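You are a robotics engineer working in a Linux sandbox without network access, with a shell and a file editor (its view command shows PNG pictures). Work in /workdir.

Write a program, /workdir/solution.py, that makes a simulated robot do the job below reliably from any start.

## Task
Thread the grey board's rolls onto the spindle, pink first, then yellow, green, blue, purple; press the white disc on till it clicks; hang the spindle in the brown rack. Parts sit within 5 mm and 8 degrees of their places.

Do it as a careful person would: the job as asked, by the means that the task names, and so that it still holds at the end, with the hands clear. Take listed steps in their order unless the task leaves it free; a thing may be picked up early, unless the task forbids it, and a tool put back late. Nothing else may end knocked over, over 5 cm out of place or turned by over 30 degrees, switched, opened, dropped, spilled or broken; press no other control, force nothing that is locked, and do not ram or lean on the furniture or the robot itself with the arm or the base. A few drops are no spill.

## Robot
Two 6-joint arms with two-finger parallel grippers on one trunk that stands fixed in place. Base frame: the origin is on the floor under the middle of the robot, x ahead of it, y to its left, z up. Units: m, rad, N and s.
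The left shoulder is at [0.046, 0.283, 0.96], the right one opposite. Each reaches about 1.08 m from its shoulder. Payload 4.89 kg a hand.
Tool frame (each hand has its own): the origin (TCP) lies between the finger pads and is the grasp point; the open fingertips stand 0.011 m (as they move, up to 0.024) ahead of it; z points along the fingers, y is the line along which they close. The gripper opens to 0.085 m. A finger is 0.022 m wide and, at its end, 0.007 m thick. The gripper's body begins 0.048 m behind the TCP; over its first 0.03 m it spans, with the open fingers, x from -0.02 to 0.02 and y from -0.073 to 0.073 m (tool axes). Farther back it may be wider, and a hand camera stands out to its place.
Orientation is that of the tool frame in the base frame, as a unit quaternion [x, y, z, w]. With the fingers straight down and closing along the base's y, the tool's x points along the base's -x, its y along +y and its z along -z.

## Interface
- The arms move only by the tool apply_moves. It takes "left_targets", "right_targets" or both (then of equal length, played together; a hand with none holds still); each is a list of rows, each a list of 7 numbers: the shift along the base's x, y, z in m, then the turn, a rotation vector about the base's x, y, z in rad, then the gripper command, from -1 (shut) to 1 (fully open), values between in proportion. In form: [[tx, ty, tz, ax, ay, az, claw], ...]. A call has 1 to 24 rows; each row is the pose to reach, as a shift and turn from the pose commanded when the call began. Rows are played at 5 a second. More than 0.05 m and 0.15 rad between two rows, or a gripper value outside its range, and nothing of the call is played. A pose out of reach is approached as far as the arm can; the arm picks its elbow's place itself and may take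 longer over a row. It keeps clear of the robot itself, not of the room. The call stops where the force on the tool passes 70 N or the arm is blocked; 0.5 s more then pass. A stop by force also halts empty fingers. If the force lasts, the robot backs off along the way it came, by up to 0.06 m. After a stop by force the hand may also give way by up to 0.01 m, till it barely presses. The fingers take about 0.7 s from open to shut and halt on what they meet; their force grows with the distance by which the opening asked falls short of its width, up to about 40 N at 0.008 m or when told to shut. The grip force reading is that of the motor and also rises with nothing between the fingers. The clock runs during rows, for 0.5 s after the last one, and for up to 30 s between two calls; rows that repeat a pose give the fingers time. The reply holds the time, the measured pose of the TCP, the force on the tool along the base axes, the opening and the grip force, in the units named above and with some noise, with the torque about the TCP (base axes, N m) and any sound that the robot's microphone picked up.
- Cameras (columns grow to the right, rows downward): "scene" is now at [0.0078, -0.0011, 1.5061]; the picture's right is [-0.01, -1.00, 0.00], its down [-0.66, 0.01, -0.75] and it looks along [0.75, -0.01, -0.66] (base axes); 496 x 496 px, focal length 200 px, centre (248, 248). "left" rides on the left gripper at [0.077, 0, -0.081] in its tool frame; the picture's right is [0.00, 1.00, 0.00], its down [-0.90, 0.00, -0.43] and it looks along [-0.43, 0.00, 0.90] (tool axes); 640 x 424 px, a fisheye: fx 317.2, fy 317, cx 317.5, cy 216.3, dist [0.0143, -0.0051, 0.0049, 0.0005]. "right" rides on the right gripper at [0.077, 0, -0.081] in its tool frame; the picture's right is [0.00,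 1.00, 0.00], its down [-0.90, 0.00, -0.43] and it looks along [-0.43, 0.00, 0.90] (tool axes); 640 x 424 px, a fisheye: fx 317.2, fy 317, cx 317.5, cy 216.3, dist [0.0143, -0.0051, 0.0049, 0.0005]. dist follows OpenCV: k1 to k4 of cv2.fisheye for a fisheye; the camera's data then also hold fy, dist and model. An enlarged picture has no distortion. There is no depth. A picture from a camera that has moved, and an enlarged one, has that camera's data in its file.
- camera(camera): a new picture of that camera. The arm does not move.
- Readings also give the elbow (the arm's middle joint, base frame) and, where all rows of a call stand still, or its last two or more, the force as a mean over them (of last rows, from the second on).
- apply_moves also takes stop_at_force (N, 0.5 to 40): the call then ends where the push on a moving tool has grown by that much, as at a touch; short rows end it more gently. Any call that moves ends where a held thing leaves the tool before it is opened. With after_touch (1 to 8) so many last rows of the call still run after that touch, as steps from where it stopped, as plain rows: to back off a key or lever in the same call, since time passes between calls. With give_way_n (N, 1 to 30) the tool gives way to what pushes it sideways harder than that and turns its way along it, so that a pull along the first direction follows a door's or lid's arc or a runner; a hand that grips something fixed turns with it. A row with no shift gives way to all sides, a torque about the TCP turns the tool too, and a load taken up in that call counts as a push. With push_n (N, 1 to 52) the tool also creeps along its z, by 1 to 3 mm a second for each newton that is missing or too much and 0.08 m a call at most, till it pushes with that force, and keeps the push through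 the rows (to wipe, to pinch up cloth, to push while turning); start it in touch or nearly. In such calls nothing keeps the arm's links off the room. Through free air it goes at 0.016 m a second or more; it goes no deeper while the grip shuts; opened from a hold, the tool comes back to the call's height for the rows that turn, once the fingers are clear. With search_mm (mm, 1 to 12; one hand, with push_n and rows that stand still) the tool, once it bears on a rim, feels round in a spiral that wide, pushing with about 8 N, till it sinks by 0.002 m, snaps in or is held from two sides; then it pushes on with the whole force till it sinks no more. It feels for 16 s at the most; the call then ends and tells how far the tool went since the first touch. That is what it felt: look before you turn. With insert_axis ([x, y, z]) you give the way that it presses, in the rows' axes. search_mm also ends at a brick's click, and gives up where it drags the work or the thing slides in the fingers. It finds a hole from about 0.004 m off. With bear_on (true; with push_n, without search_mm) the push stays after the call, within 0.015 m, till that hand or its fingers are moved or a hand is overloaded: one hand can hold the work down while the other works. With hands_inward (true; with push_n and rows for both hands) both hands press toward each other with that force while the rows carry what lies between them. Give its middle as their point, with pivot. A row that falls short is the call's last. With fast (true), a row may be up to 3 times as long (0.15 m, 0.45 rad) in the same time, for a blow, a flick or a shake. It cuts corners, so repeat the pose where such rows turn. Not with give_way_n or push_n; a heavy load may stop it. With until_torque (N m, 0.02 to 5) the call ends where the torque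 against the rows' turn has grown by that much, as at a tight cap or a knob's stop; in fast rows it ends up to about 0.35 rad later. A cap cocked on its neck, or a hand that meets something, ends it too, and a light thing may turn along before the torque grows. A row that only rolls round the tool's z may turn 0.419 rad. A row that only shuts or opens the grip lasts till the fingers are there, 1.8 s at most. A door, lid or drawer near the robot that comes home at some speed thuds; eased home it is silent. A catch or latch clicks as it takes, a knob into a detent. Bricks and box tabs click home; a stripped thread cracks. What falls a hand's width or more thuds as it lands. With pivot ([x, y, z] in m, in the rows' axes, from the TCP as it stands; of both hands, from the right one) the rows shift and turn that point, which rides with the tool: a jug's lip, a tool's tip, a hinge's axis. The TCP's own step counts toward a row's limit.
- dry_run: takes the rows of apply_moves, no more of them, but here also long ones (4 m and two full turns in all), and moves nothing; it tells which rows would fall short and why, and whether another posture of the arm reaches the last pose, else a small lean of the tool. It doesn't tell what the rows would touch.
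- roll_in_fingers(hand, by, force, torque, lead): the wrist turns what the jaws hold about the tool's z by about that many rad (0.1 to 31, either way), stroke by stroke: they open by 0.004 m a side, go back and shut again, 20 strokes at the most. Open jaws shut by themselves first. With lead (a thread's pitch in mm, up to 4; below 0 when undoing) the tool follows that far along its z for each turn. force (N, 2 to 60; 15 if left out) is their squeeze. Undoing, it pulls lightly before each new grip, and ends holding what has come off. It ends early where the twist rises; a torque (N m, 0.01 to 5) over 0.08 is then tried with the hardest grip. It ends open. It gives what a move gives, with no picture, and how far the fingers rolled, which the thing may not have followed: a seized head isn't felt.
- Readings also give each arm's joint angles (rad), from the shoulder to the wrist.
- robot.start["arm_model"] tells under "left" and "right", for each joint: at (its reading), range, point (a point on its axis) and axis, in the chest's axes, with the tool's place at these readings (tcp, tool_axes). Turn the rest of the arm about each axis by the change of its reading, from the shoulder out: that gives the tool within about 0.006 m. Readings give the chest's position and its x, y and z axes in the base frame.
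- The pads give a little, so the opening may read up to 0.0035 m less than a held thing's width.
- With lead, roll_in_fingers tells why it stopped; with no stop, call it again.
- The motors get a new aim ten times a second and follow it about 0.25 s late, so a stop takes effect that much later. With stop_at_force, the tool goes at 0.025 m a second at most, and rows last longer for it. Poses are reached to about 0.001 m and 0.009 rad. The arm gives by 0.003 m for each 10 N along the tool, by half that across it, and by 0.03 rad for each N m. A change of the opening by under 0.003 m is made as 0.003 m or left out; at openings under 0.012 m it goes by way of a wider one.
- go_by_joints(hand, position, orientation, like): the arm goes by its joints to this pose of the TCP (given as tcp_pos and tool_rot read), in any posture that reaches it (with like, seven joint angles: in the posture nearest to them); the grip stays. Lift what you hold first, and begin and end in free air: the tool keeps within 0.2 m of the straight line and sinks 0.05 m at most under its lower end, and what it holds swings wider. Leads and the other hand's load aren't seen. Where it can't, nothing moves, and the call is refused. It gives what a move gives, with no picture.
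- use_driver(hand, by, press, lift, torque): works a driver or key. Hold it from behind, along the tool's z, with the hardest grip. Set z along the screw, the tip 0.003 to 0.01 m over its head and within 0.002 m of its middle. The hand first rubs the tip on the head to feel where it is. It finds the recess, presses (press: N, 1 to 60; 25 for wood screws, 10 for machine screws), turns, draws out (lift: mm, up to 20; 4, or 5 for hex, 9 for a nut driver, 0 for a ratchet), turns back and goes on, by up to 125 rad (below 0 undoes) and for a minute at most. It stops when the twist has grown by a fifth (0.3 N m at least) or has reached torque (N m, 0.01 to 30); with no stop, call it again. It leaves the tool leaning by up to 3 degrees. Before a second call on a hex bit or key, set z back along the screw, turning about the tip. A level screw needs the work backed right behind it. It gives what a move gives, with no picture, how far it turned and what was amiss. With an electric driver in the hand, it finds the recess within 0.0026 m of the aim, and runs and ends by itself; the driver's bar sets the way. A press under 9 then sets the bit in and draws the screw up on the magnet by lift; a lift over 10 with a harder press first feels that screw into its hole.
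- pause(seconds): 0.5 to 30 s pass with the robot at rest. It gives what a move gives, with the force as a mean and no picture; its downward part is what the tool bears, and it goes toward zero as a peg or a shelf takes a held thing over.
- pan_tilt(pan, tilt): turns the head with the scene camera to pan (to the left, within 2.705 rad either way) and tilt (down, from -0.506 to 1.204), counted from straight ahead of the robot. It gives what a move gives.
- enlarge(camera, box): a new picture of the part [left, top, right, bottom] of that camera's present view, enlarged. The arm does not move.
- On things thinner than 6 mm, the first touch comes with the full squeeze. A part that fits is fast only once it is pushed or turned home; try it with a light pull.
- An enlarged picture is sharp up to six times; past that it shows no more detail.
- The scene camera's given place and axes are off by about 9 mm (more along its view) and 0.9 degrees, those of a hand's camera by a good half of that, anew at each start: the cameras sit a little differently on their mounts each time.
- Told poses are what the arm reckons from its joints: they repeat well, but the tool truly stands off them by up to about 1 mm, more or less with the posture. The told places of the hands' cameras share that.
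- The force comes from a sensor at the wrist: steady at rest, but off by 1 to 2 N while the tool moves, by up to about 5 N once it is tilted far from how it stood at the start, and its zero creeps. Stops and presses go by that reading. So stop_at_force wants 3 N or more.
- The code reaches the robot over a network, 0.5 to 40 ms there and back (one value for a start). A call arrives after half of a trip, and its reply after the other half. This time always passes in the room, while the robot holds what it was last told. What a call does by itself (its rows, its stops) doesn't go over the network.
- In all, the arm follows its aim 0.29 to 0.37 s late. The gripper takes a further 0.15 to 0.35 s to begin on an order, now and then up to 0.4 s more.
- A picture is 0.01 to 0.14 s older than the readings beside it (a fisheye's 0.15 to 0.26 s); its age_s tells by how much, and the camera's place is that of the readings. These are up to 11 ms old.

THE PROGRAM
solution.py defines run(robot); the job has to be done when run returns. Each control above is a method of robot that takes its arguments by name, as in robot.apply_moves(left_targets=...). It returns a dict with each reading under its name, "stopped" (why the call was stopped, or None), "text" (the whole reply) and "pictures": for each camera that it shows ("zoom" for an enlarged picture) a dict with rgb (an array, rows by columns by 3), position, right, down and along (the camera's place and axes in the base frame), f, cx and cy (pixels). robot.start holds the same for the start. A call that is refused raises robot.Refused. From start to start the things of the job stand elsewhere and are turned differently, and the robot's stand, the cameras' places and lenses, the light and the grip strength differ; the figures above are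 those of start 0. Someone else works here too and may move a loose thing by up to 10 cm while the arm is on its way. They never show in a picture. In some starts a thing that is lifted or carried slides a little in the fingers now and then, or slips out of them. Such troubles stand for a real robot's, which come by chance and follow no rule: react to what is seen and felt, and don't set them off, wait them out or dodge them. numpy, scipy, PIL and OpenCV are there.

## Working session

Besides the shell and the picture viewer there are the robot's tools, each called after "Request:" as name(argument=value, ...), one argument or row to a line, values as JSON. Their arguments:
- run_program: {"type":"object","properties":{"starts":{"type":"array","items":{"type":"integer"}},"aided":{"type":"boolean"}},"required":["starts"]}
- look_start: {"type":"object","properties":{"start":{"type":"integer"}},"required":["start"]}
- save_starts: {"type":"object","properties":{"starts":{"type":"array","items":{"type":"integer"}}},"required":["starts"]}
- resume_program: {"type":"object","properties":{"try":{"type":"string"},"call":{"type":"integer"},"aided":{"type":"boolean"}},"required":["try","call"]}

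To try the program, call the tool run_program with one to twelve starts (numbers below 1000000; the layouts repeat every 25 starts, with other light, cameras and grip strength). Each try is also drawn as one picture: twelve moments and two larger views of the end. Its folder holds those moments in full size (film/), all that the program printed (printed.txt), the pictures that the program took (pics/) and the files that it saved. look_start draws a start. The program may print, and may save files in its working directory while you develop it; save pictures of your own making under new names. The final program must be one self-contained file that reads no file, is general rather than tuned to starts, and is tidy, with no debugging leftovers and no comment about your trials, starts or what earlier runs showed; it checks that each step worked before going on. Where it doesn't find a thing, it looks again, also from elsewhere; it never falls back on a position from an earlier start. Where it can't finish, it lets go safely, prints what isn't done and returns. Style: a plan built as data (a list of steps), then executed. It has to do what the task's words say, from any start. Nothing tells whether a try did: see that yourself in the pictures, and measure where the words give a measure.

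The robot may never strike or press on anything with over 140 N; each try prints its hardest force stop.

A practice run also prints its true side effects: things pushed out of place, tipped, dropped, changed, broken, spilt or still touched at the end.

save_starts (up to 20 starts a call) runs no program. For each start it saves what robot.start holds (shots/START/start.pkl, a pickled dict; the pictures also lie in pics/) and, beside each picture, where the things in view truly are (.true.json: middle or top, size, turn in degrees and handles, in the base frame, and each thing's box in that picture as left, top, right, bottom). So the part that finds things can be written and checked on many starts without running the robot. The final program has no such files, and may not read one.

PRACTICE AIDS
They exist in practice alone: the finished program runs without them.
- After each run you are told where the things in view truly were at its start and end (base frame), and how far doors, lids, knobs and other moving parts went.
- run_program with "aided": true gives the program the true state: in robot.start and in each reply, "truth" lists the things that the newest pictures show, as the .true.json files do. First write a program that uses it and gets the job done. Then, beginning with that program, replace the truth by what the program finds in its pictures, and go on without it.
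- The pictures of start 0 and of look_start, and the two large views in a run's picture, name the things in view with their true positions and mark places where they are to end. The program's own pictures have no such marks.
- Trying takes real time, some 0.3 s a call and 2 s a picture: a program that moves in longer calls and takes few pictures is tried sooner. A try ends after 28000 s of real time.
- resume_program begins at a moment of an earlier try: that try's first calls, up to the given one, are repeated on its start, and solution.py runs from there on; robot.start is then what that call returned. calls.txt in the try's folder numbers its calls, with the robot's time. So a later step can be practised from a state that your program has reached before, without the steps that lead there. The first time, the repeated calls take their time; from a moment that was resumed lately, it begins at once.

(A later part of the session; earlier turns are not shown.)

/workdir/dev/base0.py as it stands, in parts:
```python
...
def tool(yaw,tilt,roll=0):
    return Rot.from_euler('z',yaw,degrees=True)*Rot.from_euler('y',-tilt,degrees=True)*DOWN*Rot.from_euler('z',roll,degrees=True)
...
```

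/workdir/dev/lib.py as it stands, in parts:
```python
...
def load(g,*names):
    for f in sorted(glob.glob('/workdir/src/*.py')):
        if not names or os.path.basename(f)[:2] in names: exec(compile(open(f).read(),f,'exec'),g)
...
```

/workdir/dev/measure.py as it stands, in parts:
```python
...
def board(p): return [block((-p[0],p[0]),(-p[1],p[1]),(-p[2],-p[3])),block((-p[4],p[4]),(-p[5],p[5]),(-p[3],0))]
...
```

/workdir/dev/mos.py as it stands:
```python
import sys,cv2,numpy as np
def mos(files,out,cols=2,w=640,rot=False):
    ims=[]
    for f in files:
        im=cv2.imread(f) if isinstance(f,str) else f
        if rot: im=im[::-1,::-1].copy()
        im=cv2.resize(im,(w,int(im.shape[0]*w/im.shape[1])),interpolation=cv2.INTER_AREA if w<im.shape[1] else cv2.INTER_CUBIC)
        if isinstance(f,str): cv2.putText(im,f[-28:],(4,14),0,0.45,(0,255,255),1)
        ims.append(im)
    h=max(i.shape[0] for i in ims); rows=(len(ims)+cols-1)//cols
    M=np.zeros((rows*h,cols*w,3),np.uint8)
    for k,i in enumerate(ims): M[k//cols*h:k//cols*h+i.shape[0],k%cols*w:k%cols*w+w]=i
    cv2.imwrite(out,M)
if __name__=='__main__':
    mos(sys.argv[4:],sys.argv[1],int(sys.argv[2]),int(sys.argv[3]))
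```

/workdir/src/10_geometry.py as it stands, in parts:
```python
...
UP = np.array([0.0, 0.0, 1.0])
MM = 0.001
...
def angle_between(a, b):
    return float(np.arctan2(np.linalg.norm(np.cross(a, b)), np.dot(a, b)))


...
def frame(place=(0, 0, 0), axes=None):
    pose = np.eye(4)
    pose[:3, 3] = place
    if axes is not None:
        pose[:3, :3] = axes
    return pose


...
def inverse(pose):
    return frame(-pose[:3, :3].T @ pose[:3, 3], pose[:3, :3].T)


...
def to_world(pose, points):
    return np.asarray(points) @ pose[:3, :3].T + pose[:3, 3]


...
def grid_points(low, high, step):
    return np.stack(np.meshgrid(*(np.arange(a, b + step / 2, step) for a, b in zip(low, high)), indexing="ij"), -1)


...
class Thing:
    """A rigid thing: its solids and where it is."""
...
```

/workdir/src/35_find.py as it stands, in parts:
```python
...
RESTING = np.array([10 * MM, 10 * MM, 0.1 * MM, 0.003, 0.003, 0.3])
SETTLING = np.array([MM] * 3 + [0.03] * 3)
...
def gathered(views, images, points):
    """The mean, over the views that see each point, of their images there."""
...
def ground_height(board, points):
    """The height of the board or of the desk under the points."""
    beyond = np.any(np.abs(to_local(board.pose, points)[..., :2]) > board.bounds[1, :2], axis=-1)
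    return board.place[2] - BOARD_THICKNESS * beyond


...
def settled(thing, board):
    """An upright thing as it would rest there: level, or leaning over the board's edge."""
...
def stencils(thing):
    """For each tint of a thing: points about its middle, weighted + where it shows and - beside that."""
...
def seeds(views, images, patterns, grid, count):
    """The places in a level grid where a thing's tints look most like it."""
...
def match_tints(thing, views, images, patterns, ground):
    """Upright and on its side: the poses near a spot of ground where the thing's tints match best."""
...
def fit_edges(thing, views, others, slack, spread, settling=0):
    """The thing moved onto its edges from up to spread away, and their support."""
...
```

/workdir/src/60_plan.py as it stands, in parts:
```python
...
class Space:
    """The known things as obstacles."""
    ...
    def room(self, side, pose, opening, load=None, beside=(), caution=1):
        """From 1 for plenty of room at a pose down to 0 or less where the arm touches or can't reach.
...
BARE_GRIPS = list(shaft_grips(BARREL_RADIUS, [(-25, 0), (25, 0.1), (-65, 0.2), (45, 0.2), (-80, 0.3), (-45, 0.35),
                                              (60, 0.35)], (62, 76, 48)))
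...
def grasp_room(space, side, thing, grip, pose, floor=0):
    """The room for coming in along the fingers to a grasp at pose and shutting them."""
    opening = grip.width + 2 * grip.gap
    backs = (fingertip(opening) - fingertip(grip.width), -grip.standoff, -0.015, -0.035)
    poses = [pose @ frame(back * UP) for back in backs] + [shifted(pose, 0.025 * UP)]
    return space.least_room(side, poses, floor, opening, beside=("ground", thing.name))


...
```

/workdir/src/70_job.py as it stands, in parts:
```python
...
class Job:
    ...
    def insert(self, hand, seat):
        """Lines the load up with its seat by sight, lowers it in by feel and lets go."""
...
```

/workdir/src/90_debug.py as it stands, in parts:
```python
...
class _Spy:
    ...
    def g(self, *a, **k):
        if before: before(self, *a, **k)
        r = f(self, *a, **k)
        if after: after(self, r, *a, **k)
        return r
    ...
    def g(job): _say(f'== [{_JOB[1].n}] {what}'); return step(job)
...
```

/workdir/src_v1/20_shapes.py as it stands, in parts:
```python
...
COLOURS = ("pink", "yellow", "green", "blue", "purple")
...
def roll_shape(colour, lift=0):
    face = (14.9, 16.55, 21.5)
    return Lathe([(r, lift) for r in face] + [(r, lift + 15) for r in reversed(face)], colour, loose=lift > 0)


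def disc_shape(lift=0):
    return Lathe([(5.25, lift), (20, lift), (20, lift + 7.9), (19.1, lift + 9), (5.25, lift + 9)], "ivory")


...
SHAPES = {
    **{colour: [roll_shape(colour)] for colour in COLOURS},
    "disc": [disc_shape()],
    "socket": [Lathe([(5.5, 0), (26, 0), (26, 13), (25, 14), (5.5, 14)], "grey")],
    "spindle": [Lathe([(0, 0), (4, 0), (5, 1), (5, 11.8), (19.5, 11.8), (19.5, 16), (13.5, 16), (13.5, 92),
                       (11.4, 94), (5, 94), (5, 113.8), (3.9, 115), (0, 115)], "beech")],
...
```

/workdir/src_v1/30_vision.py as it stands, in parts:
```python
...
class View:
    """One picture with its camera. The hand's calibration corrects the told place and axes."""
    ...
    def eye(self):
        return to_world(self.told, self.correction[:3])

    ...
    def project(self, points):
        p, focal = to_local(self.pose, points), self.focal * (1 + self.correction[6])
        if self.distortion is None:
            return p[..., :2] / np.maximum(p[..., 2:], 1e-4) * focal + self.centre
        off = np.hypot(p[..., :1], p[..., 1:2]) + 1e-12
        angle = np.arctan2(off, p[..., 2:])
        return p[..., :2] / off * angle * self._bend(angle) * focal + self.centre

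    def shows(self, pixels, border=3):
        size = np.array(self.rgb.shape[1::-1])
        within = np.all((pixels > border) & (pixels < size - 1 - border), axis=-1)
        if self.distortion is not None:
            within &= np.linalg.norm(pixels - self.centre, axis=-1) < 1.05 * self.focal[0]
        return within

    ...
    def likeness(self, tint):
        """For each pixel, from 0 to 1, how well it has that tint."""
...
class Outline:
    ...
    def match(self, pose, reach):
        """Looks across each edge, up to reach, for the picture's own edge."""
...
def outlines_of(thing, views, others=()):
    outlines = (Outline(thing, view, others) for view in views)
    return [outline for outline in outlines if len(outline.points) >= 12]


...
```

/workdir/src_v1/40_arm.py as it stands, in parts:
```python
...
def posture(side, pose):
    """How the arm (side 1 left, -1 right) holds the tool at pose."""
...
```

Request:
run_program(
  starts=[1,2,3],
  aided=true,
)

```text
start 1: the program ran to its end; ended at 573 s after 231 calls; force stops 0; side effects: none; picture: runs/012_start1/film.png
truly, at the start (base frame, m): walnut tape rack middle [0.765, -0.256, 0.791], turned -25.0 degrees; wooden spindle middle [0.889, 0.236, 0.816], turned 71.0 degrees; pink washi roll middle [0.831, 0.017, 0.766], turned 8.0 degrees; yellow washi roll middle [0.906, -0.25, 0.766], turned 4.0 degrees; green washi roll middle [0.796, 0.253, 0.766], turned 137.0 degrees; blue washi roll middle [0.684, -0.028, 0.766], turned 126.0 degrees; purple washi roll middle [0.8, 0.166, 0.766], turned 158.0 degrees; end disc middle [0.885, 0.129, 0.763], turned 125.0 degrees
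truly, at the end (base frame, m): walnut tape rack middle [0.765, -0.256, 0.791], turned -25.0 degrees; wooden spindle middle [0.765, -0.256, 0.805], turned 65.0 degrees; pink washi roll middle [0.735, -0.242, 0.804], turned -115.0 degrees; yellow washi roll middle [0.748, -0.248, 0.804], turned 65.0 degrees; green washi roll middle [0.764, -0.255, 0.804], turned 65.0 degrees; blue washi roll middle [0.778, -0.262, 0.804], turned 65.0 degrees; purple washi roll middle [0.792, -0.268, 0.804], turned 65.0 degrees; end disc middle [0.803, -0.273, 0.805], turned 65.0 degrees
truly, parts that move: bead page marker turns from -100 (shut) to 100 (open) degrees: 0.4 at the start, 0.4 to 0.4 on the way, 0.4 at the end; bead page marker turns from -100 (shut) to 100 (open) degrees: 0.4 at the start, 0.4 to 0.4 on the way, 0.4 at the end; bead page marker turns from -100 (shut) to 100 (open) degrees: 0.4 at the start, 0.4 to 0.4 on the way, 0.4 at the end; squared page turns from 0 (shut) to 180 (open) degrees: 180 at the start, 180 to 180 on the way, 180 at the end
set the white disc on: the disc does not sit right on the spindle
done

start 2: the program ran to its end; ended at 1006 s after 348 calls; force stops 0; side effects: washi spindle is still touched; picture: runs/012_start2/film.png
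truly, at the start (base frame, m): walnut tape rack middle [0.729, -0.1, 0.791], turned -13.0 degrees; wooden spindle middle [0.946, -0.049, 0.766], turned 89.0 degrees; pink washi roll middle [0.858, 0.156, 0.766], turned -39.0 degrees; yellow washi roll middle [0.816, -0.26, 0.766], turned 88.0 degrees; green washi roll middle [0.653, 0.161, 0.766], turned -114.0 degrees; blue washi roll middle [0.674, -0.201, 0.766], turned 45.0 degrees; purple washi roll middle [0.697, -0.002, 0.766], turned -55.0 degrees; end disc middle [0.681, -0.289, 0.761], turned 60.0 degrees; grey craft board middle [0.75, 0.01, 0.761], turned -90.0 degrees
truly, at the end (base frame, m): walnut tape rack middle [0.729, -0.1, 0.791], turned -13.0 degrees; wooden spindle middle [0.751, 0.113, 0.846], turned 49.0 degrees; pink washi roll middle [0.858, 0.156, 0.766], turned -39.0 degrees; yellow washi roll middle [0.816, -0.26, 0.766], turned 88.0 degrees; green washi roll middle [0.653, 0.161, 0.766], turned -114.0 degrees; blue washi roll middle [0.674, -0.201, 0.766], turned 45.0 degrees; purple washi roll middle [0.697, -0.002, 0.766], turned -55.0 degrees; end disc middle [0.681, -0.289, 0.761], turned 60.0 degrees; grey craft board middle [0.75, 0.01, 0.761], turned -90.0 degrees; curl of backing paper middle [0.966, 0.062, 0.753], its own corners [[0.995, 0.072, 0.75], [0.947, 0.035, 0.75], [0.947, 0.035, 0.756], [0.995, 0.072, 0.756]], 77% lying open; pen cap middle [0.899, 0.34, 0.756], turned -88.0 degrees; bead page marker middle [0.992, -0.021, 0.755], turned to 0.4 degrees (shut -100.0, open 100.0); bead page marker middle [0.993, -0.038, 0.755], turned to 0.4 degrees (shut -100.0, open 100.0); black journal pen middle [0.897, 0.394, 0.755], turned -88.0 degrees; torn length of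 washi tape middle [1.074, 0.006, 0.767], its own corners [[1.081, 0.036, 0.755], [1.099, 0.015, 0.755], [1.098, 0.015, 0.778], [1.081, 0.036, 0.778]], 19% lying open; vintage label tape roll middle [1.076, 0.008, 0.767], turned -88.0 degrees
truly, parts that move: bead page marker turns from -100 (shut) to 100 (open) degrees: 0.4 at the start, 0.4 to 0.4 on the way, 0.4 at the end; bead page marker turns from -100 (shut) to 100 (open) degrees: 0.4 at the start, 0.4 to 0.4 on the way, 0.4 at the end; bead page marker turns from -100 (shut) to 100 (open) degrees: 0.4 at the start, 0.4 to 0.4 on the way, 0.4 at the end; squared page turns from 0 (shut) to 180 (open) degrees: 180 at the start, 180 to 180 on the way, 180 at the end; checked page turns from 0 (shut) to 180 (open) degrees: -0 at the start, -0 to -0 on the way, -0 at the end; page marker knot turns from -85 (shut) to 85 (open) degrees: -0.2 at the start, -0.2 to -0.2 on the way, -0.2 at the end; tea-stained page turns from 0 (shut) to 180 (open) degrees: -0 at the start, -0 to -0 on the way, -0 at the end
stand the spindle in the board's socket: the socket is not where it was
stand the spindle in the board's socket: the socket is not where it was
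stand the spindle in the board's socket: not to be seen: disc
stand the spindle in the board's socket: the socket is not where it was
stand the spindle in the board's socket: the socket is not where it was
stand the spindle in the board's socket: the socket is not where it was
take the hands away: the spindle cannot be set down as it is held
take the hands away: the spindle cannot be set down as it is held
take the hands away: the spindle cannot be set down as it is held
take the hands away: the spindle cannot be set down as it is held
take the hands away: the spindle cannot be set down as it is held
take the hands away: the spindle cannot be set down as it is held
not done: stand the spindle in the board's socket; thread the pink roll; thread the yellow roll; thread the green roll; thread the blue roll; thread the purple roll; set the white disc on; press the disc till it clicks; hang the spindle in the rack

start 3: the program ran to its end; ended at 762 s after 276 calls; force stops 0; side effects: none; picture: runs/012_start3/film.png
truly, at the start (base frame, m): walnut tape rack middle [0.909, -0.186, 0.791], turned 56.0 degrees; wooden spindle middle [0.773, -0.116, 0.787], turned 154.0 degrees; pink washi roll middle [0.698, -0.092, 0.766], turned 80.0 degrees; yellow washi roll middle [0.781, -0.121, 0.766], turned -150.0 degrees; green washi roll middle [0.793, -0.207, 0.766], turned -163.0 degrees; blue washi roll middle [0.894, -0.037, 0.766], turned 74.0 degrees; purple washi roll middle [0.739, 0.144, 0.766], turned 41.0 degrees; end disc middle [0.684, 0.044, 0.762], turned -111.0 degrees
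truly, at the end (base frame, m): walnut tape rack middle [0.909, -0.186, 0.791], turned 56.0 degrees; wooden spindle middle [0.735, -0.31, 0.775], turned 36.0 degrees; pink washi roll middle [0.698, -0.092, 0.766], turned 80.0 degrees; yellow washi roll middle [0.785, -0.121, 0.766], turned -145.0 degrees; green washi roll middle [0.793, -0.207, 0.766], turned -163.0 degrees; blue washi roll middle [0.894, -0.037, 0.766], turned 74.0 degrees; purple washi roll middle [0.739, 0.144, 0.766], turned 41.0 degrees; end disc middle [0.684, 0.044, 0.762], turned -111.0 degrees
truly, parts that move: bead page marker turns from -100 (shut) to 100 (open) degrees: 0.4 at the start, 0.4 to 0.4 on the way, 0.4 at the end; bead page marker turns from -100 (shut) to 100 (open) degrees: 0.4 at the start, 0.4 to 0.4 on the way, 0.4 at the end; bead page marker turns from -100 (shut) to 100 (open) degrees: 0.4 at the start, 0.4 to 0.4 on the way, 0.4 at the end; squared page turns from 0 (shut) to 180 (open) degrees: 180 at the start, 180 to 180 on the way, 180 at the end
stand the spindle in the board's socket: the spindle lies otherwise than it seemed
stand the spindle in the board's socket: the socket is not where it was
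stand the spindle in the board's socket: the socket is not where it was
stand the spindle in the board's socket: the socket is not where it was
stand the spindle in the board's socket: the socket is not where it was
stand the spindle in the board's socket: the socket is not where it was
not done: stand the spindle in the board's socket; thread the pink roll; thread the yellow roll; thread the green roll; thread the blue roll; thread the purple roll; set the white disc on; press the disc till it clicks; hang the spindle in the rack
```

```bash
cd /workdir; awk '/== .*set the white/,0' runs/012_start1/log.txt | cut -c1-150; echo; head -40 runs/012_start2/log.txt | cut -c1-150; echo; head -40 runs/012_start3/log.txt | cut -c1-150
```

```text
== [144] set the white disc on
  grasp disc left lean -15 cost 0.00
  [145] grip left 54.0 -> 55.2 0.1N
  [151] track#25 disc sup 0.56 tint 0.97 n1 moved [-0.6, 0.7, -1.0] turned 13.6 true@151 [-0.4, 0.0, -0.8] tilt 12.4/0 
  [153] feel short 0.3 off [-0.3, 0.6, 0.3] F [0.4, -0.4, 0.1]
  [154] grip left 32.0 -> 39.5 29.8N
  [161] track#26 disc sup 0.57 tint 0.30 n5 moved [-0.3, -0.1, 0.0] turned 11.7 true@161 [-0.6, -0.5, -1.0] tilt 12.0/13 
  [161] track#27 spindle sup 0.66 tint 0.76 n1 moved [-0.0, -0.0, -0.1] turned 0.0 true@161 [-0.4, -0.2, -0.1] tilt 0.0/0 
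  [163] apply_moves stopped=stopped in row 8 (left hand): TOUCH; the com {}
  [163] feel short 2.3 off [-0.1, -0.1, 2.3] F [0.1, -0.9, 1.2]
  [164] grip left 48.5 -> 48.4 0.0N
  [166] track#28 disc sup 0.49 tint 0.90 n1 moved [1.9, -0.4, 4.9] turned 17.3 true@166 [1.5, -0.6, 2.7] tilt 17.3/0 
!! [166] TROUBLE the disc does not sit right on the spindle
  [193] track#29 rack sup 0.43 tint 0.70 n5 moved [0.3, 0.0, 0.6] turned 0.1 true@193 [-0.6, 0.2, 0.7] tilt 0.4/0 
  [193] track#30 socket sup 0.45 tint 0.65 n5 moved [-0.3, 0.8, 0.6] turned 28.5  
  [193] track#31 spindle sup 0.37 tint 0.58 n5 moved [-0.6, 0.4, -0.1] turned 0.6 true@193 [-1.0, 0.2, -0.3] tilt 0.6/0 
  [193] track#32 disc sup 0.45 tint 0.82 n1 moved [-1.6, 0.5, -2.7] turned 17.2 true@193 [-0.1, -0.1, 0.1] tilt 0.8/0 
== [193] set the white disc on
== [193] press the disc till it clicks
  grasp spindle left lean -0 cost 0.00
  [194] grip left 18.0 -> 17.6 0.0N
  [196] track#33 spindle sup 0.53 tint 0.76 n1 moved [2.0, -0.5, 0.9] turned 0.0 true@196 [0.8, -0.1, 0.6] tilt 0.0/0 
  [199] apply_moves stopped=stopped in row 3 (left hand): TOUCH; the com {}
  [199] feel short 4.6 off [-0.0, 0.4, 4.6] F [0.1, -0.2, 1.4]
  [204] apply_moves stopped=None {'heard': 'snap'}
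  [206] pressed
== [207] hang the spindle in the rack
  grasp spindle right lean 60 cost 0.00
  [210] grip right 65.0 -> 65.2 0.1N
  [214] track#34 spindle sup 0.42 tint 0.70 n1 moved [-0.8, 0.3, 0.3] turned 0.0 true@214 [-0.0, 0.2, 1.0] tilt 0.0/0 
  [216] feel short -0.3 off [0.0, 0.3, -0.4] F [1.0, -0.5, -0.2]
  [217] grip right 35.0 -> 43.1 34.0N
  [223] track#35 spindle sup 0.45 tint 0.54 n1 moved [-2.2, 1.5, -0.3] turned 0.6 true@223 [-0.2, 0.4, 1.2] tilt 90.0/90 
  [223] track#36 rack sup 0.40 tint 0.89 n5 moved [0.8, 0.7, 0.1] turned 0.8 true@223 [0.1, 0.7, 0.5] tilt 0.6/0 
  [225] apply_moves stopped=stopped in row 12 (right hand): TOUCH; the c {}
  [225] feel short 0.6 off [-0.1, -0.4, 0.6] F [-0.3, -0.2, 0.5]
  [226] grip right 52.1 -> 52.4 0.0N
  [228] track#37 spindle sup 0.48 tint 0.64 n1 moved [0.3, -0.1, 1.4] turned 1.2 true@228 [0.6, 0.6, 1.4] tilt 91.7/90 
== [228] take the hands away
cpu 59 calls 231 [[1.3, 2.6, 3.1, 3.4, -3.9, 2.5, -3.1], [-1.1, 2.3, -3.1, 4.2, 8.2, 6.9, 0.2]]

== [0] find the grey board
== [6] find the things
  search rack [0.44, 0.44, 0.44, 0.12] at [728.7, -100.6, 791.5] true@32 [-0.3, -0.6, 0.5] tilt 0.5/0
  search spindle [0.4, 0.28, 0.14, 0.13] at [946.8, -48.9, 764.7] true@32 [0.8, 0.1, -1.3] tilt 95.2/95
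  search pink [0.49, 0.34, 0.32, 0.32] at [857.8, 155.7, 765.5] true@32 [-0.2, -0.3, -0.5] tilt 2.9/0
  search yellow [0.46, 0.33, 0.33] at [815.7, -259.7, 765.9] true@32 [-0.3, 0.3, -0.1] tilt 3.0/0
  search green [0.49, 0.32, 0.32] at [652.3, 160.8, 766.1] true@32 [-0.7, -0.2, 0.1] tilt 1.4/0
  search blue [0.53, 0.4, 0.4] at [673.8, -201.1, 766.0] true@32 [-0.2, -0.1, 0.0] tilt 1.2/0
  search purple [0.44, 0.27, 0.27] at [696.7, -2.6, 766.3] true@32 [-0.3, -0.6, 0.3] tilt 1.3/0
  search disc [0.29, 0.28, 0.26, 0.26] NONE
  search socket [0.43, 0.21, 0.21, 0.16] at [769.8, 84.9, 765.2] 
  search disc [0.27, 0.25, 0.23, 0.23] NONE
  search disc [0.24, 0.24, 0.23, 0.23] NONE
  search disc [0.3, 0.26, 0.24, 0.22] at [1075.2, 481.8, 752.9] true@53 [394.2, 770.8, -8.1] tilt 105.4/19
== [53] stand the spindle in the board's socket
  grasp spindle None
  grasp spindle left lean -65 cost 0.20
  grasp spindle left lean -65 cost 0.20
  grasp spindle left lean -65 cost 0.20
  grasp spindle left lean -65 cost 0.20
  grasp spindle left lean -65 cost 0.20
  grasp spindle left lean -65 cost 0.20
  grasp spindle left lean -65 cost 0.20
  grasp spindle left lean -80 cost 0.42
  grasp spindle right lean 120 cost 0.10
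  [56] grip right 49.0 -> 49.1 0.1N
  [60] track#1 spindle sup 0.49 tint 0.92 n1 moved [0.2, 0.4, 0.2] turned 0.5 true@60 [0.9, 0.4, -0.8] tilt 94.9/95 
  [62] feel short -0.1 off [-0.3, -0.0, -0.3] F [0.4, 1.4, 2.0]
  [63] grip right 19.0 -> 26.5 40.9N
  [68] apply_moves stopped=stopped in row 7 (right hand): TOUCH; the co {}
  [68] feel short 8.0 off [-0.4, 0.5, 8.0] F [0.4, -0.4, 4.9]
  [69] grip right 35.5 -> 36.0 0.0N
  [71] track#2 spindle sup 0.51 tint 0.94 n1 moved [-1.8, 0.2, 1.4] turned 1.3 true@71 [-0.3, 0.4, 0.9] tilt 95.8/95 
  grasp spindle left lean -65 cost 0.20
  [75] grip left 49.0 -> 49.1 0.1N
  [79] track#3 spindle sup 0.55 tint 0.55 n1 moved [0.7, 0.5, 1.1] turned 1.1 true@79 [0.4, 0.8, 2.0] tilt 94.8/95 
  [81] feel short -0.2 off [0.0, -0.2, -0.1] F [-0.2, -1.3, 1.3]
  [82] grip left 19.0 -> 26.5 41.3N
  [87] track#4 spindle sup 0.48 tint 0.18 n1 moved [0.4, -1.4, -0.9] turned 0.4 true@87 [-0.2, 0.2, -0.7] tilt 0.3/0 
  [87] track#5 socket sup 0.00 tint 0.00 n1 moved [0.0, 0.0, 0.0] turned 0.0  LOST

== [0] find the grey board
== [6] find the things
  search rack [0.47, 0.15, 0.14, 0.1] at [908.6, -186.3, 792.2] true@32 [-0.4, -0.3, 1.2] tilt 0.2/0
  search spindle [0.48, 0.4, 0.32, 0.22] at [772.5, -116.5, 787.9] true@32 [-0.5, -0.5, 0.9] tilt 90.0/90
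  search pink [0.48, 0.22, 0.22] at [697.8, -92.1, 767.0] true@32 [-0.2, -0.1, 1.0] tilt 1.2/0
  search yellow [0.51, 0.38, 0.38] at [780.0, -120.8, 766.6] true@32 [-1.0, 0.2, 0.6] tilt 1.3/0
  search green [0.51, 0.38, 0.37] at [792.4, -206.7, 766.4] true@32 [-0.6, 0.3, 0.4] tilt 1.0/0
  search blue [0.55, 0.4, 0.4] at [893.2, -37.7, 766.7] true@32 [-0.8, -0.7, 0.7] tilt 1.7/0
  search purple [0.48, 0.31, 0.31] at [738.7, 143.2, 766.5] true@32 [-0.3, -0.8, 0.5] tilt 3.2/0
  search disc [0.52, 0.51, 0.23, 0.23] at [683.7, 42.5, 762.8] true@32 [-0.3, -1.5, 0.8] tilt 25.1/23
  search socket [0.43, 0.43, 0.22, 0.19] at [825.0, -19.8, 765.6] 
== [32] stand the spindle in the board's socket
  grasp spindle right lean -65 cost 0.20
  [34] grip right 49.0 -> 49.0 0.1N
  [37] track#1 spindle sup 0.52 tint 0.93 n1 moved [-0.7, 0.9, -0.1] turned 0.4 true@37 [-0.9, 0.5, 1.0] tilt 89.7/90 
!! [37] TROUBLE the spindle lies otherwise than it seemed
  [63] track#2 rack sup 0.44 tint 0.87 n5 moved [-0.3, -0.1, 0.1] turned 0.3 true@63 [-0.5, -0.4, 1.5] tilt 0.5/0 
  [63] track#3 spindle sup 0.47 tint 0.83 n1 moved [0.3, -1.1, 0.0] turned 0.4 true@63 [-0.6, -0.6, 1.0] tilt 90.0/90 
  [63] track#4 pink sup 0.47 tint 0.71 n1 moved [-0.4, -0.1, 0.0] turned 0.3 true@63 [-0.2, -0.3, 1.2] tilt 1.4/0 
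  [63] track#5 yellow sup 0.52 tint 0.37 n1 moved [0.1, 0.3, -0.7] turned 0.4 true@63 [-0.8, 0.2, 0.7] tilt 2.3/0 
  [63] track#6 green sup 0.51 tint 0.60 n1 moved [-0.3, 0.0, -0.1] turned 0.3 true@63 [-0.7, 0.4, 0.8] tilt 1.4/0 
  [63] track#7 blue sup 0.55 tint 0.69 n1 moved [-0.3, -0.2, -0.1] turned 0.2 true@63 [-1.1, -0.8, 1.2] tilt 1.8/0 
  [63] track#8 purple sup 0.48 tint 0.65 n1 moved [-0.2, 0.2, -0.6] turned 0.2 true@63 [-0.4, -0.9, 0.6] tilt 4.2/0 
  [63] track#9 disc sup 0.48 tint 0.90 n1 moved [-0.4, -0.1, -0.2] turned 0.5 true@63 [-0.4, -1.6, 1.0] tilt 25.0/23 
  [63] track#10 socket sup 0.43 tint 0.98 n5 moved [0.1, -0.4, 0.3] turned 1.7  
== [63] stand the spindle in the board's socket
  grasp spindle right lean -65 cost 0.20
  [65] grip right 49.0 -> 49.0 0.2N
  [68] track#11 spindle sup 0.53 tint 0.93 n1 moved [-0.8, 1.2, -0.2] turned 0.4 true@68 [-1.0, 0.6, 1.0] tilt 89.7/90 
  [70] feel short 0.7 off [-0.7, 0.2, 0.4] F [1.0, -2.3, -1.8]
  [71] grip right 19.0 -> 26.2 34.1N
  [75] track#12 spindle sup 0.50 tint 0.53 n1 moved [0.7, -0.8, -2.3] turned 0.7 true@75 [-0.4, -0.3, -1.2] tilt 0.7/0 
  [75] track#13 socket sup 0.00 tint 0.00 n1 moved [0.0, 0.0, 0.0] turned 0.0  LOST
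!! [75] TROUBLE the socket is not where it was
  [80] apply_moves stopped=stopped in row 7 (right hand): TOUCH; the co {}
  [80] feel short 8.7 off [-0.6, 0.4, 8.7] F [0.8, -0.8, 1.4]
  [81] grip right 35.2 -> 35.3 0.0N
  [108] track#14 rack sup 0.45 tint 0.87 n5 moved [-0.1, 0.1, -0.6] turned 0.1 true@108 [-0.4, -0.4, 1.2] tilt 0.5/0 
  [108] track#15 pink sup 0.48 tint 0.72 n1 moved [-0.4, 0.0, -0.4] turned 0.4 true@108 [-0.2, -0.3, 0.9] tilt 1.4/0 
  [108] track#16 yellow sup 0.52 tint 0.57 n1 moved [4.1, -0.2, -0.3] turned 2.6 true@108 [-0.6, -0.1, 0.8] tilt 2.4/0 
```

View /workdir/runs/012_start1/film.png

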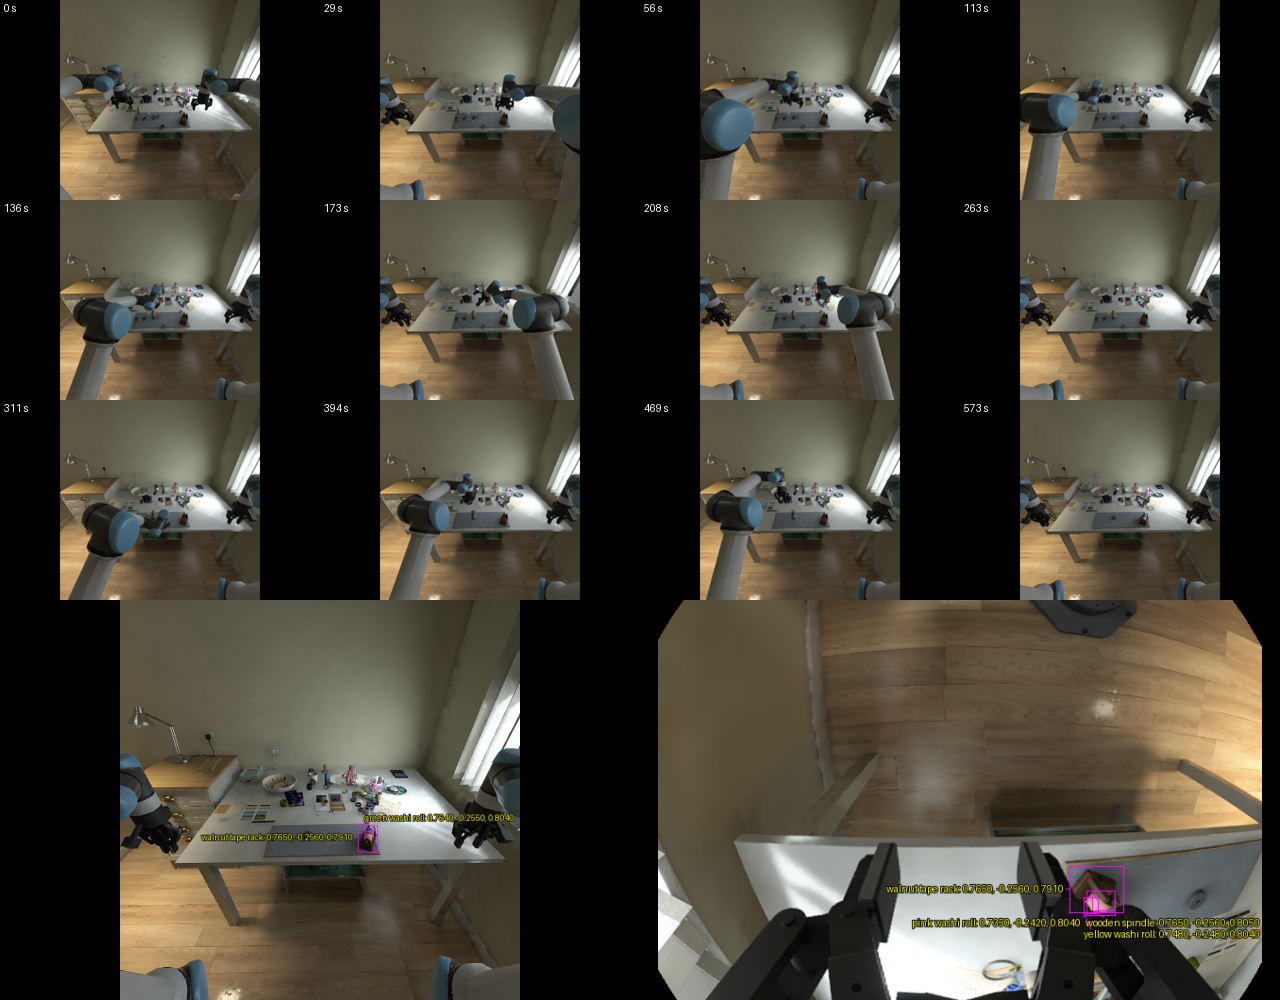

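```bash
cd /workdir; cat dev/lib.py | head -40; cat dev/data.py | head -40; tail -22 runs/012_start2/log.txt | cut -c1-140; python3 dev/mos.py /tmp/m.jpg 4 400 runs/012_start1/dbg_25_disc.jpg runs/012_start1/dbg_26_disc.jpg runs/012_start1/dbg_28_disc.jpg runs/012_start1/dbg_35_spindle.jpg runs/012_start1/dbg_36_rack.jpg runs/012_start1/dbg_37_spindle.jpg runs/012_start2/dbg_04_spindle.jpg runs/012_start3/dbg_01_spindle.jpg
```

```text
import numpy as np,cv2,pickle,sys,time,glob,json,os,itertools,dataclasses,functools
from scipy.spatial.transform import Rotation
from scipy import ndimage
def load(g,*names):
    for f in sorted(glob.glob('/workdir/src/*.py')):
        if not names or os.path.basename(f)[:2] in names: exec(compile(open(f).read(),f,'exec'),g)
def draw(view,outlines_poses,scale=1,crop=None):
    im=cv2.resize(view.rgb[...,::-1],None,fx=scale,fy=scale,interpolation=cv2.INTER_CUBIC)
    for o,pose in outlines_poses:
        if not len(o.points): continue
        P=o.points@pose[:3,:3].T+pose[:3,3]; m=o.support(pose,0.0004)
        for (u,v),k in zip(view.project(P),m): cv2.circle(im,(int(((u+.5)*scale-.5)*16),int(((v+.5)*scale-.5)*16)),20,(0,255,0) if k>0.2 else (0,0,255),-1,cv2.LINE_AA,4)
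    return im
np.set_printoptions(suppress=True,linewidth=170,precision=2)
cv2.setNumThreads(1)
from lib import *
def logs():
    f={int(p.split('start')[1].split('/')[0]):p for p in glob.glob('/workdir/runs/00[78]*/log.pkl')}
    return [(k,f[k]) for k in sorted(f)]
def short(k): return k.split()[0] if 'washi roll' in k else {'end disc':'disc','wooden spindle':'spindle','walnut tape rack':'rack'}.get(k)
== [335] stand the spindle in the board's socket
  grasp spindle left lean -65 cost 0.20
  [336] grip left 49.0 -> 49.1 0.0N
  [340] track#59 spindle sup 0.55 tint 0.53 n1 moved [0.6, 0.6, 2.2] turned 0.7 true@340 [0.2, 0.4, 1.5] tilt 94.7/95 
  [342] feel short -0.3 off [-0.6, -0.6, 0.2] F [-0.3, -1.1, 1.6]
  [343] grip left 19.0 -> 26.8 40.6N
  [348] track#60 spindle sup 0.48 tint 0.26 n1 moved [0.3, -0.6, -0.8] turned 0.4 true@348 [0.1, 0.8, 0.3] tilt 0.6/1 
  [348] track#61 socket sup 0.00 tint 0.00 n1 moved [-2.9, 0.8, -2.5] turned 0.0  LOST
!! [348] TROUBLE the socket is not where it was
== [348] take the hands away
!! [348] TROUBLE the spindle cannot be set down as it is held
== [348] take the hands away
!! [348] TROUBLE the spindle cannot be set down as it is held
== [348] take the hands away
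!! [348] TROUBLE the spindle cannot be set down as it is held
== [348] take the hands away
!! [348] TROUBLE the spindle cannot be set down as it is held
== [348] take the hands away
!! [348] TROUBLE the spindle cannot be set down as it is held
== [348] take the hands away
!! [348] TROUBLE the spindle cannot be set down as it is held
cpu 188 calls 348 [[2.8, -1.4, 2.7, 1.0, 0.9, 1.6, 0.6], [-1.8, 4.0, 8.1, 3.9, 10.1, -8.1, -1.9]]
```

View /tmp/m.jpg

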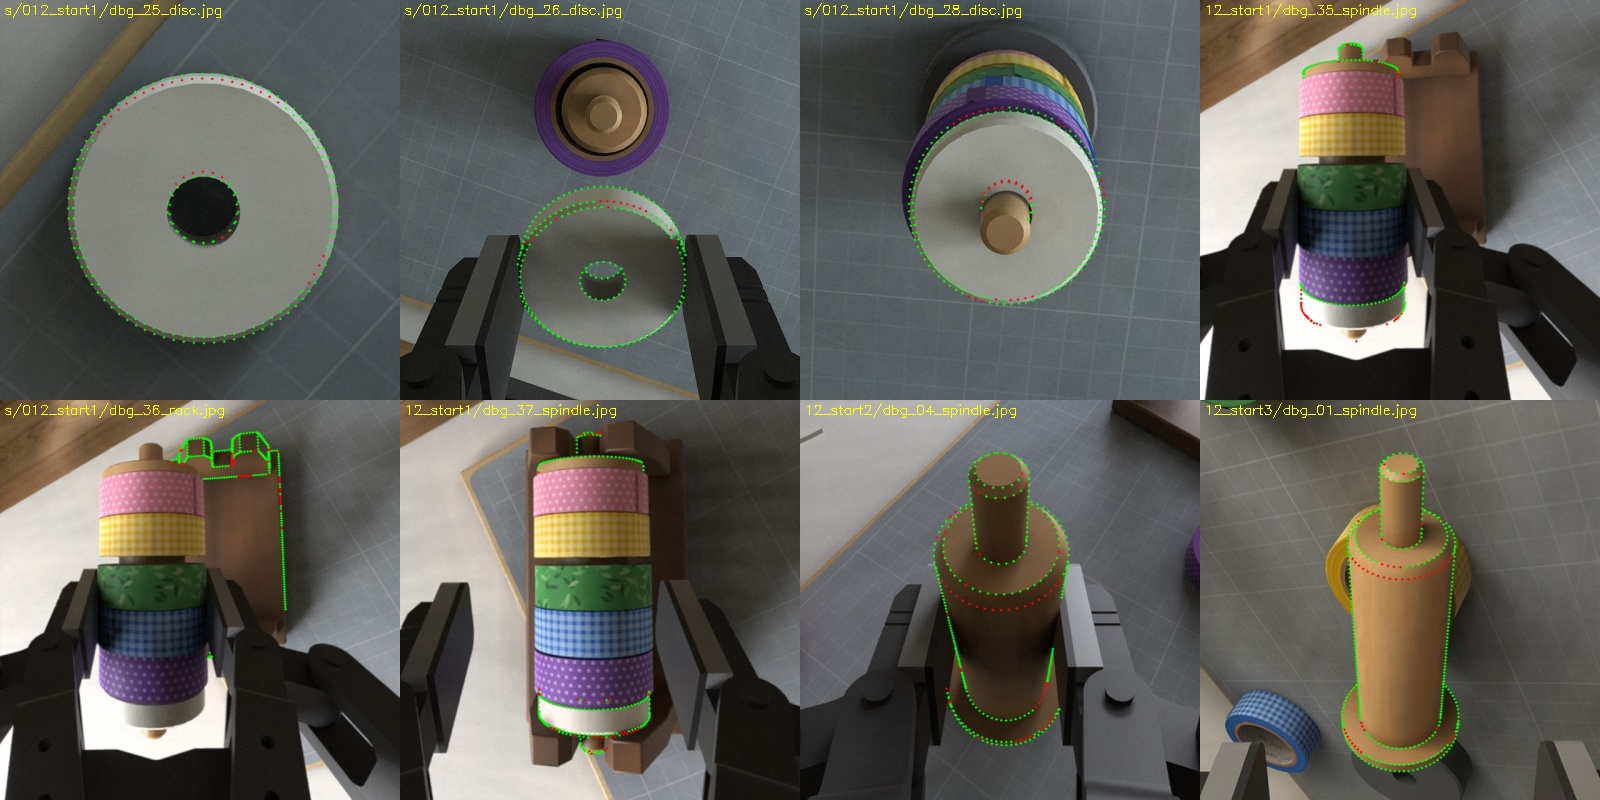

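```bash
cd /workdir; cat > dev/rep.py <<'EOF'
from lib import *
load(globals(),'00','10','20','30','35','40','50','60')
def unpack(p, cors=None):
    pic,place,hand,c,w,mat=p
    pic={**pic,'rgb':cv2.imdecode(pic['rgb'],1)}
    c=c.copy() if cors is None else cors.setdefault(hand,c.copy())
    return View(pic,place,c,w,mat)
def solids(name,n):
    if name!='spindle' or n==1: return SHAPES[name]
    return (SHAPES['spindle']+[roll_shape(c,16+15*i) for i,c in enumerate(COLOURS)]+[disc_shape(94)])[:n]
def thing_of(t): return Thing(t[0],solids(t[0],t[1]),t[2])
def mm(v): return np.round(np.asarray(v)*1000,1).tolist()
def crop(view,point,half,size=260,things=()):
    u,v=view.project(np.asarray(point)[None])[0]; r=half*view.focal[0]/np.linalg.norm(view.eye-point); s=size/(2*r)
    M=np.array([[s,0,size/2-s*u],[0,s,size/2-s*v]]); im=cv2.warpAffine(view.rgb[...,::-1],M,(size,size),flags=cv2.INTER_CUBIC)
    for t in things:
        for o in outlines_of(t,[view]):
            for p,k in zip(view.project(to_world(t.pose,o.points)),o.match(t.pose,.5*MM).merit):
                q=(M@[*p,1]*16).astype(int); cv2.circle(im,tuple(q.tolist()),20,(0,255,0) if k>.2 else (0,0,255),-1,cv2.LINE_AA,4)
    return im
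def sheet(ims,cols,path):
    ims=ims+[ims[0]*0]*(-len(ims)%cols); cv2.imwrite(path,np.vstack([np.hstack(ims[i:i+cols]) for i in range(0,len(ims),cols)]))
EOF
cat > /tmp/a.py <<'EOF'
import sys; sys.path.insert(0,'/workdir/dev')
from rep import *
D=pickle.load(open('/workdir/runs/012_start2/dbg.pkl','rb'))
print([len(s) for s in D['surveys']])
S=[s for s in D['surveys'] if len(s)>=10]; cors={'left':D['tracks'][2][1][3].copy(),'right':D['tracks'][0][1][3].copy()}
V=[unpack(p,cors) for p in S[0]]; board=Thing('board',SHAPES['board'],D['board'])
c=np.array([0.681,-0.289,0.761]); d=settled(Thing('disc',SHAPES['disc'],frame(c-.0045*UP)),board)
print(d.middle,np.degrees(angle_between(d.axis,UP)))
f,h=fit_edges(d,V,[],RESTING,.005,SETTLING); print(f.middle,np.degrees(angle_between(f.axis,UP)),h)
sheet([crop(v,c,.05,things=[f]) for v in V if v.shows(v.project(c[None]))[0]],5,'/tmp/m.jpg')
D=pickle.load(open('/workdir/runs/012_start3/dbg.pkl','rb'))
n,p,ths,a,k,tr=D['tracks'][0]; T=[thing_of(t) for t in ths]; board=Thing('board',SHAPES['board'],D['board'])
v=unpack(p)
for t in T[:2]:
    sp=Space(board,[t,*T[2:]]); g=[g for g in BARE_GRIPS if abs(g.cost-.2)<1e-6][0]
    pose=v.tool@frame(g.standoff*UP)@inverse(T[0].pose)@t.pose if 0 else t.pose@inverse(T[0].pose)@v.tool@frame(g.standoff*UP)
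    print(grasp_room(sp,-1,t,g,pose,-99),[round(sp.room(-1,pose@frame(b*UP),.049,beside=('ground','spindle')),2) for b in (0,-.015,-.035,-.085)],posture(-1,pose).ease, posture(-1,pose).wrist)
EOF
export OMP_NUM_THREADS=1 OPENBLAS_NUM_THREADS=1; python3 /tmp/a.py
```

```text
[2, 12, 8, 12, 12, 8, 12, 8, 12, 12]
[ 0.68 -0.29  0.76] 18.08983436093489
[ 0.68 -0.29  0.76] 18.57124110596288 0.45616384817843003
1 [1, 1, 1, 1] 1 [ 0.18  0.57  0.13 -0.98]
-0.8046988608312173 [np.float64(0.56), 1, 1, 1] 1 [ 0.23  0.74 -0.02 -1.02]
```

View /tmp/m.jpg

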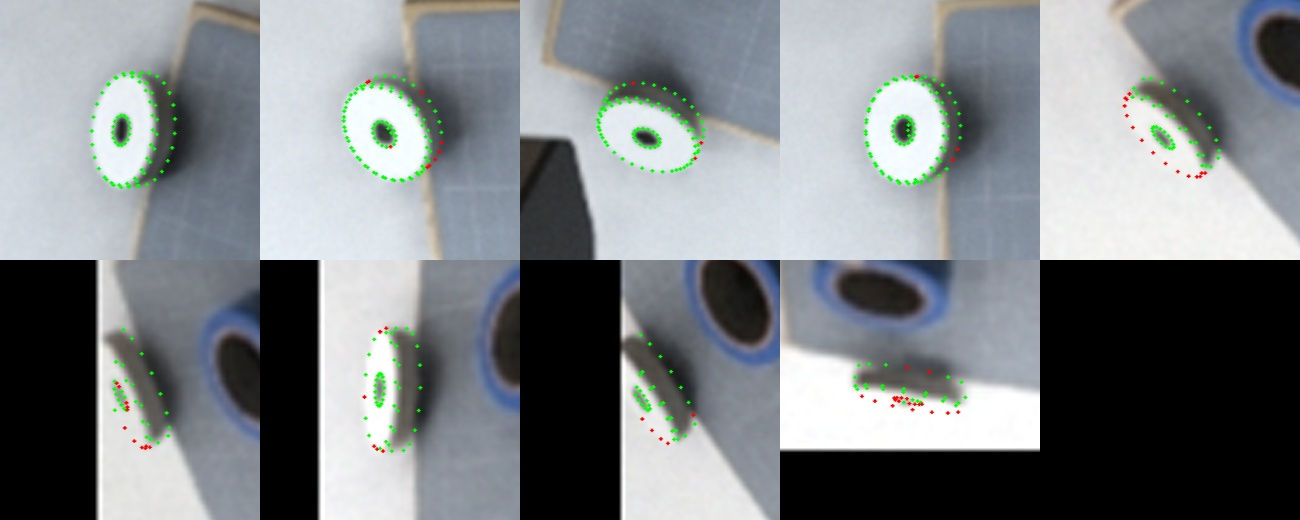

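```bash
cd /workdir; cat > /tmp/a.py <<'EOF'
import sys; sys.path.insert(0,'/workdir/dev')
from rep import *
D=pickle.load(open('/workdir/runs/012_start2/dbg.pkl','rb'))
S=[s for s in D['surveys'] if len(s)>=10]; cors={'left':D['tracks'][2][1][3].copy(),'right':D['tracks'][0][1][3].copy()}
views=[unpack(p,cors) for p in S[0]]; board=Thing('board',SHAPES['board'],D['board'])
thing=Thing('disc',SHAPES['disc'],np.eye(4)); margin=.06
patterns = stencils(thing)
images = {tint: [view.likeness(tint) for view in views] for tint in patterns}
reach = np.abs(board.pose[:3, :3]) @ (board.bounds[1] + (margin, margin, 0))
grid = grid_points(board.place - reach, board.place + reach, 2.5 * MM)[:, :, 0]
lift = min(thing.bounds[1, 2], 14 * MM) * UP
grid[..., 2] = ndimage.uniform_filter(ground_height(board, grid), 15)
for s in seeds(views, images, patterns, grid + lift, 14):
    print(mm(s),[(round(sc,2),mm(t.middle)) for sc,t in match_tints(thing, views, images, patterns, s - lift)])
ims=[gathered(views,images[t],grid+lift) for t in patterns]
cv2.imwrite('/tmp/m.jpg',cv2.resize(np.vstack([i[::-1,::-1] for i in ims])*255,None,fx=3,fy=3))
EOF
export OMP_NUM_THREADS=1 OPENBLAS_NUM_THREADS=1; python3 /tmp/a.py
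```

```text
[772.0, 86.9, 767.3] [(np.float64(0.38), [771.9, 85.6, 762.8]), (np.float64(0.43), [766.3, 84.3, 774.2])]
[894.5, -325.6, 758.6] [(np.float64(0.32), [903.5, -303.7, 754.1]), (np.float64(0.43), [906.3, -300.0, 757.8])]
[834.5, 154.4, 767.3] [(np.float64(0.3), [834.1, 153.5, 762.8]), (np.float64(0.31), [861.0, 157.6, 783.1])]
[682.0, -295.6, 759.2] [(np.float64(0.3), [692.4, -271.8, 754.7]), (np.float64(0.31), [682.4, -290.7, 770.0])]
[697.0, 26.9, 767.3] [(np.float64(0.25), [697.2, 26.8, 762.8]), (np.float64(0.25), [694.7, 27.7, 770.1])]
[707.0, -3.1, 767.3] [(np.float64(0.26), [706.7, -4.6, 762.8]), (np.float64(0.3), [713.0, -1.6, 770.4])]
[794.5, -253.1, 767.3] [(np.float64(0.28), [794.4, -252.5, 762.8]), (np.float64(0.4), [791.3, -262.6, 760.3])]
[744.5, 89.4, 767.3] [(np.float64(0.38), [771.5, 85.5, 762.8]), (np.float64(0.43), [766.1, 84.2, 774.7])]
[662.0, 161.9, 767.3] [(np.float64(0.23), [661.3, 161.6, 762.8]), (np.float64(0.29), [667.1, 163.4, 768.9])]
[897.0, -55.6, 758.6] [(np.float64(0.29), [898.1, -56.8, 754.1]), (np.float64(0.4), [906.8, -71.5, 769.2])]
[679.5, -55.6, 767.3] [(np.float64(0.22), [678.5, -55.3, 762.8]), (np.float64(0.24), [705.0, -55.2, 770.0])]
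[897.0, 321.9, 758.6] [(np.float64(0.31), [893.9, 320.3, 754.1]), (np.float64(0.41), [908.4, 323.3, 751.5])]
[664.5, -175.6, 767.3] [(np.float64(0.22), [661.5, -178.8, 762.8]), (np.float64(0.31), [661.2, -211.6, 771.0])]
[667.0, -210.6, 767.3] [(np.float64(0.29), [667.2, -173.1, 762.8]), (np.float64(0.28), [660.8, -210.3, 769.4])][ WARN:0@6.710] global loadsave.cpp:1063 imwrite_ Unsupported depth image for selected encoder is fallbacked to CV_8U.
```

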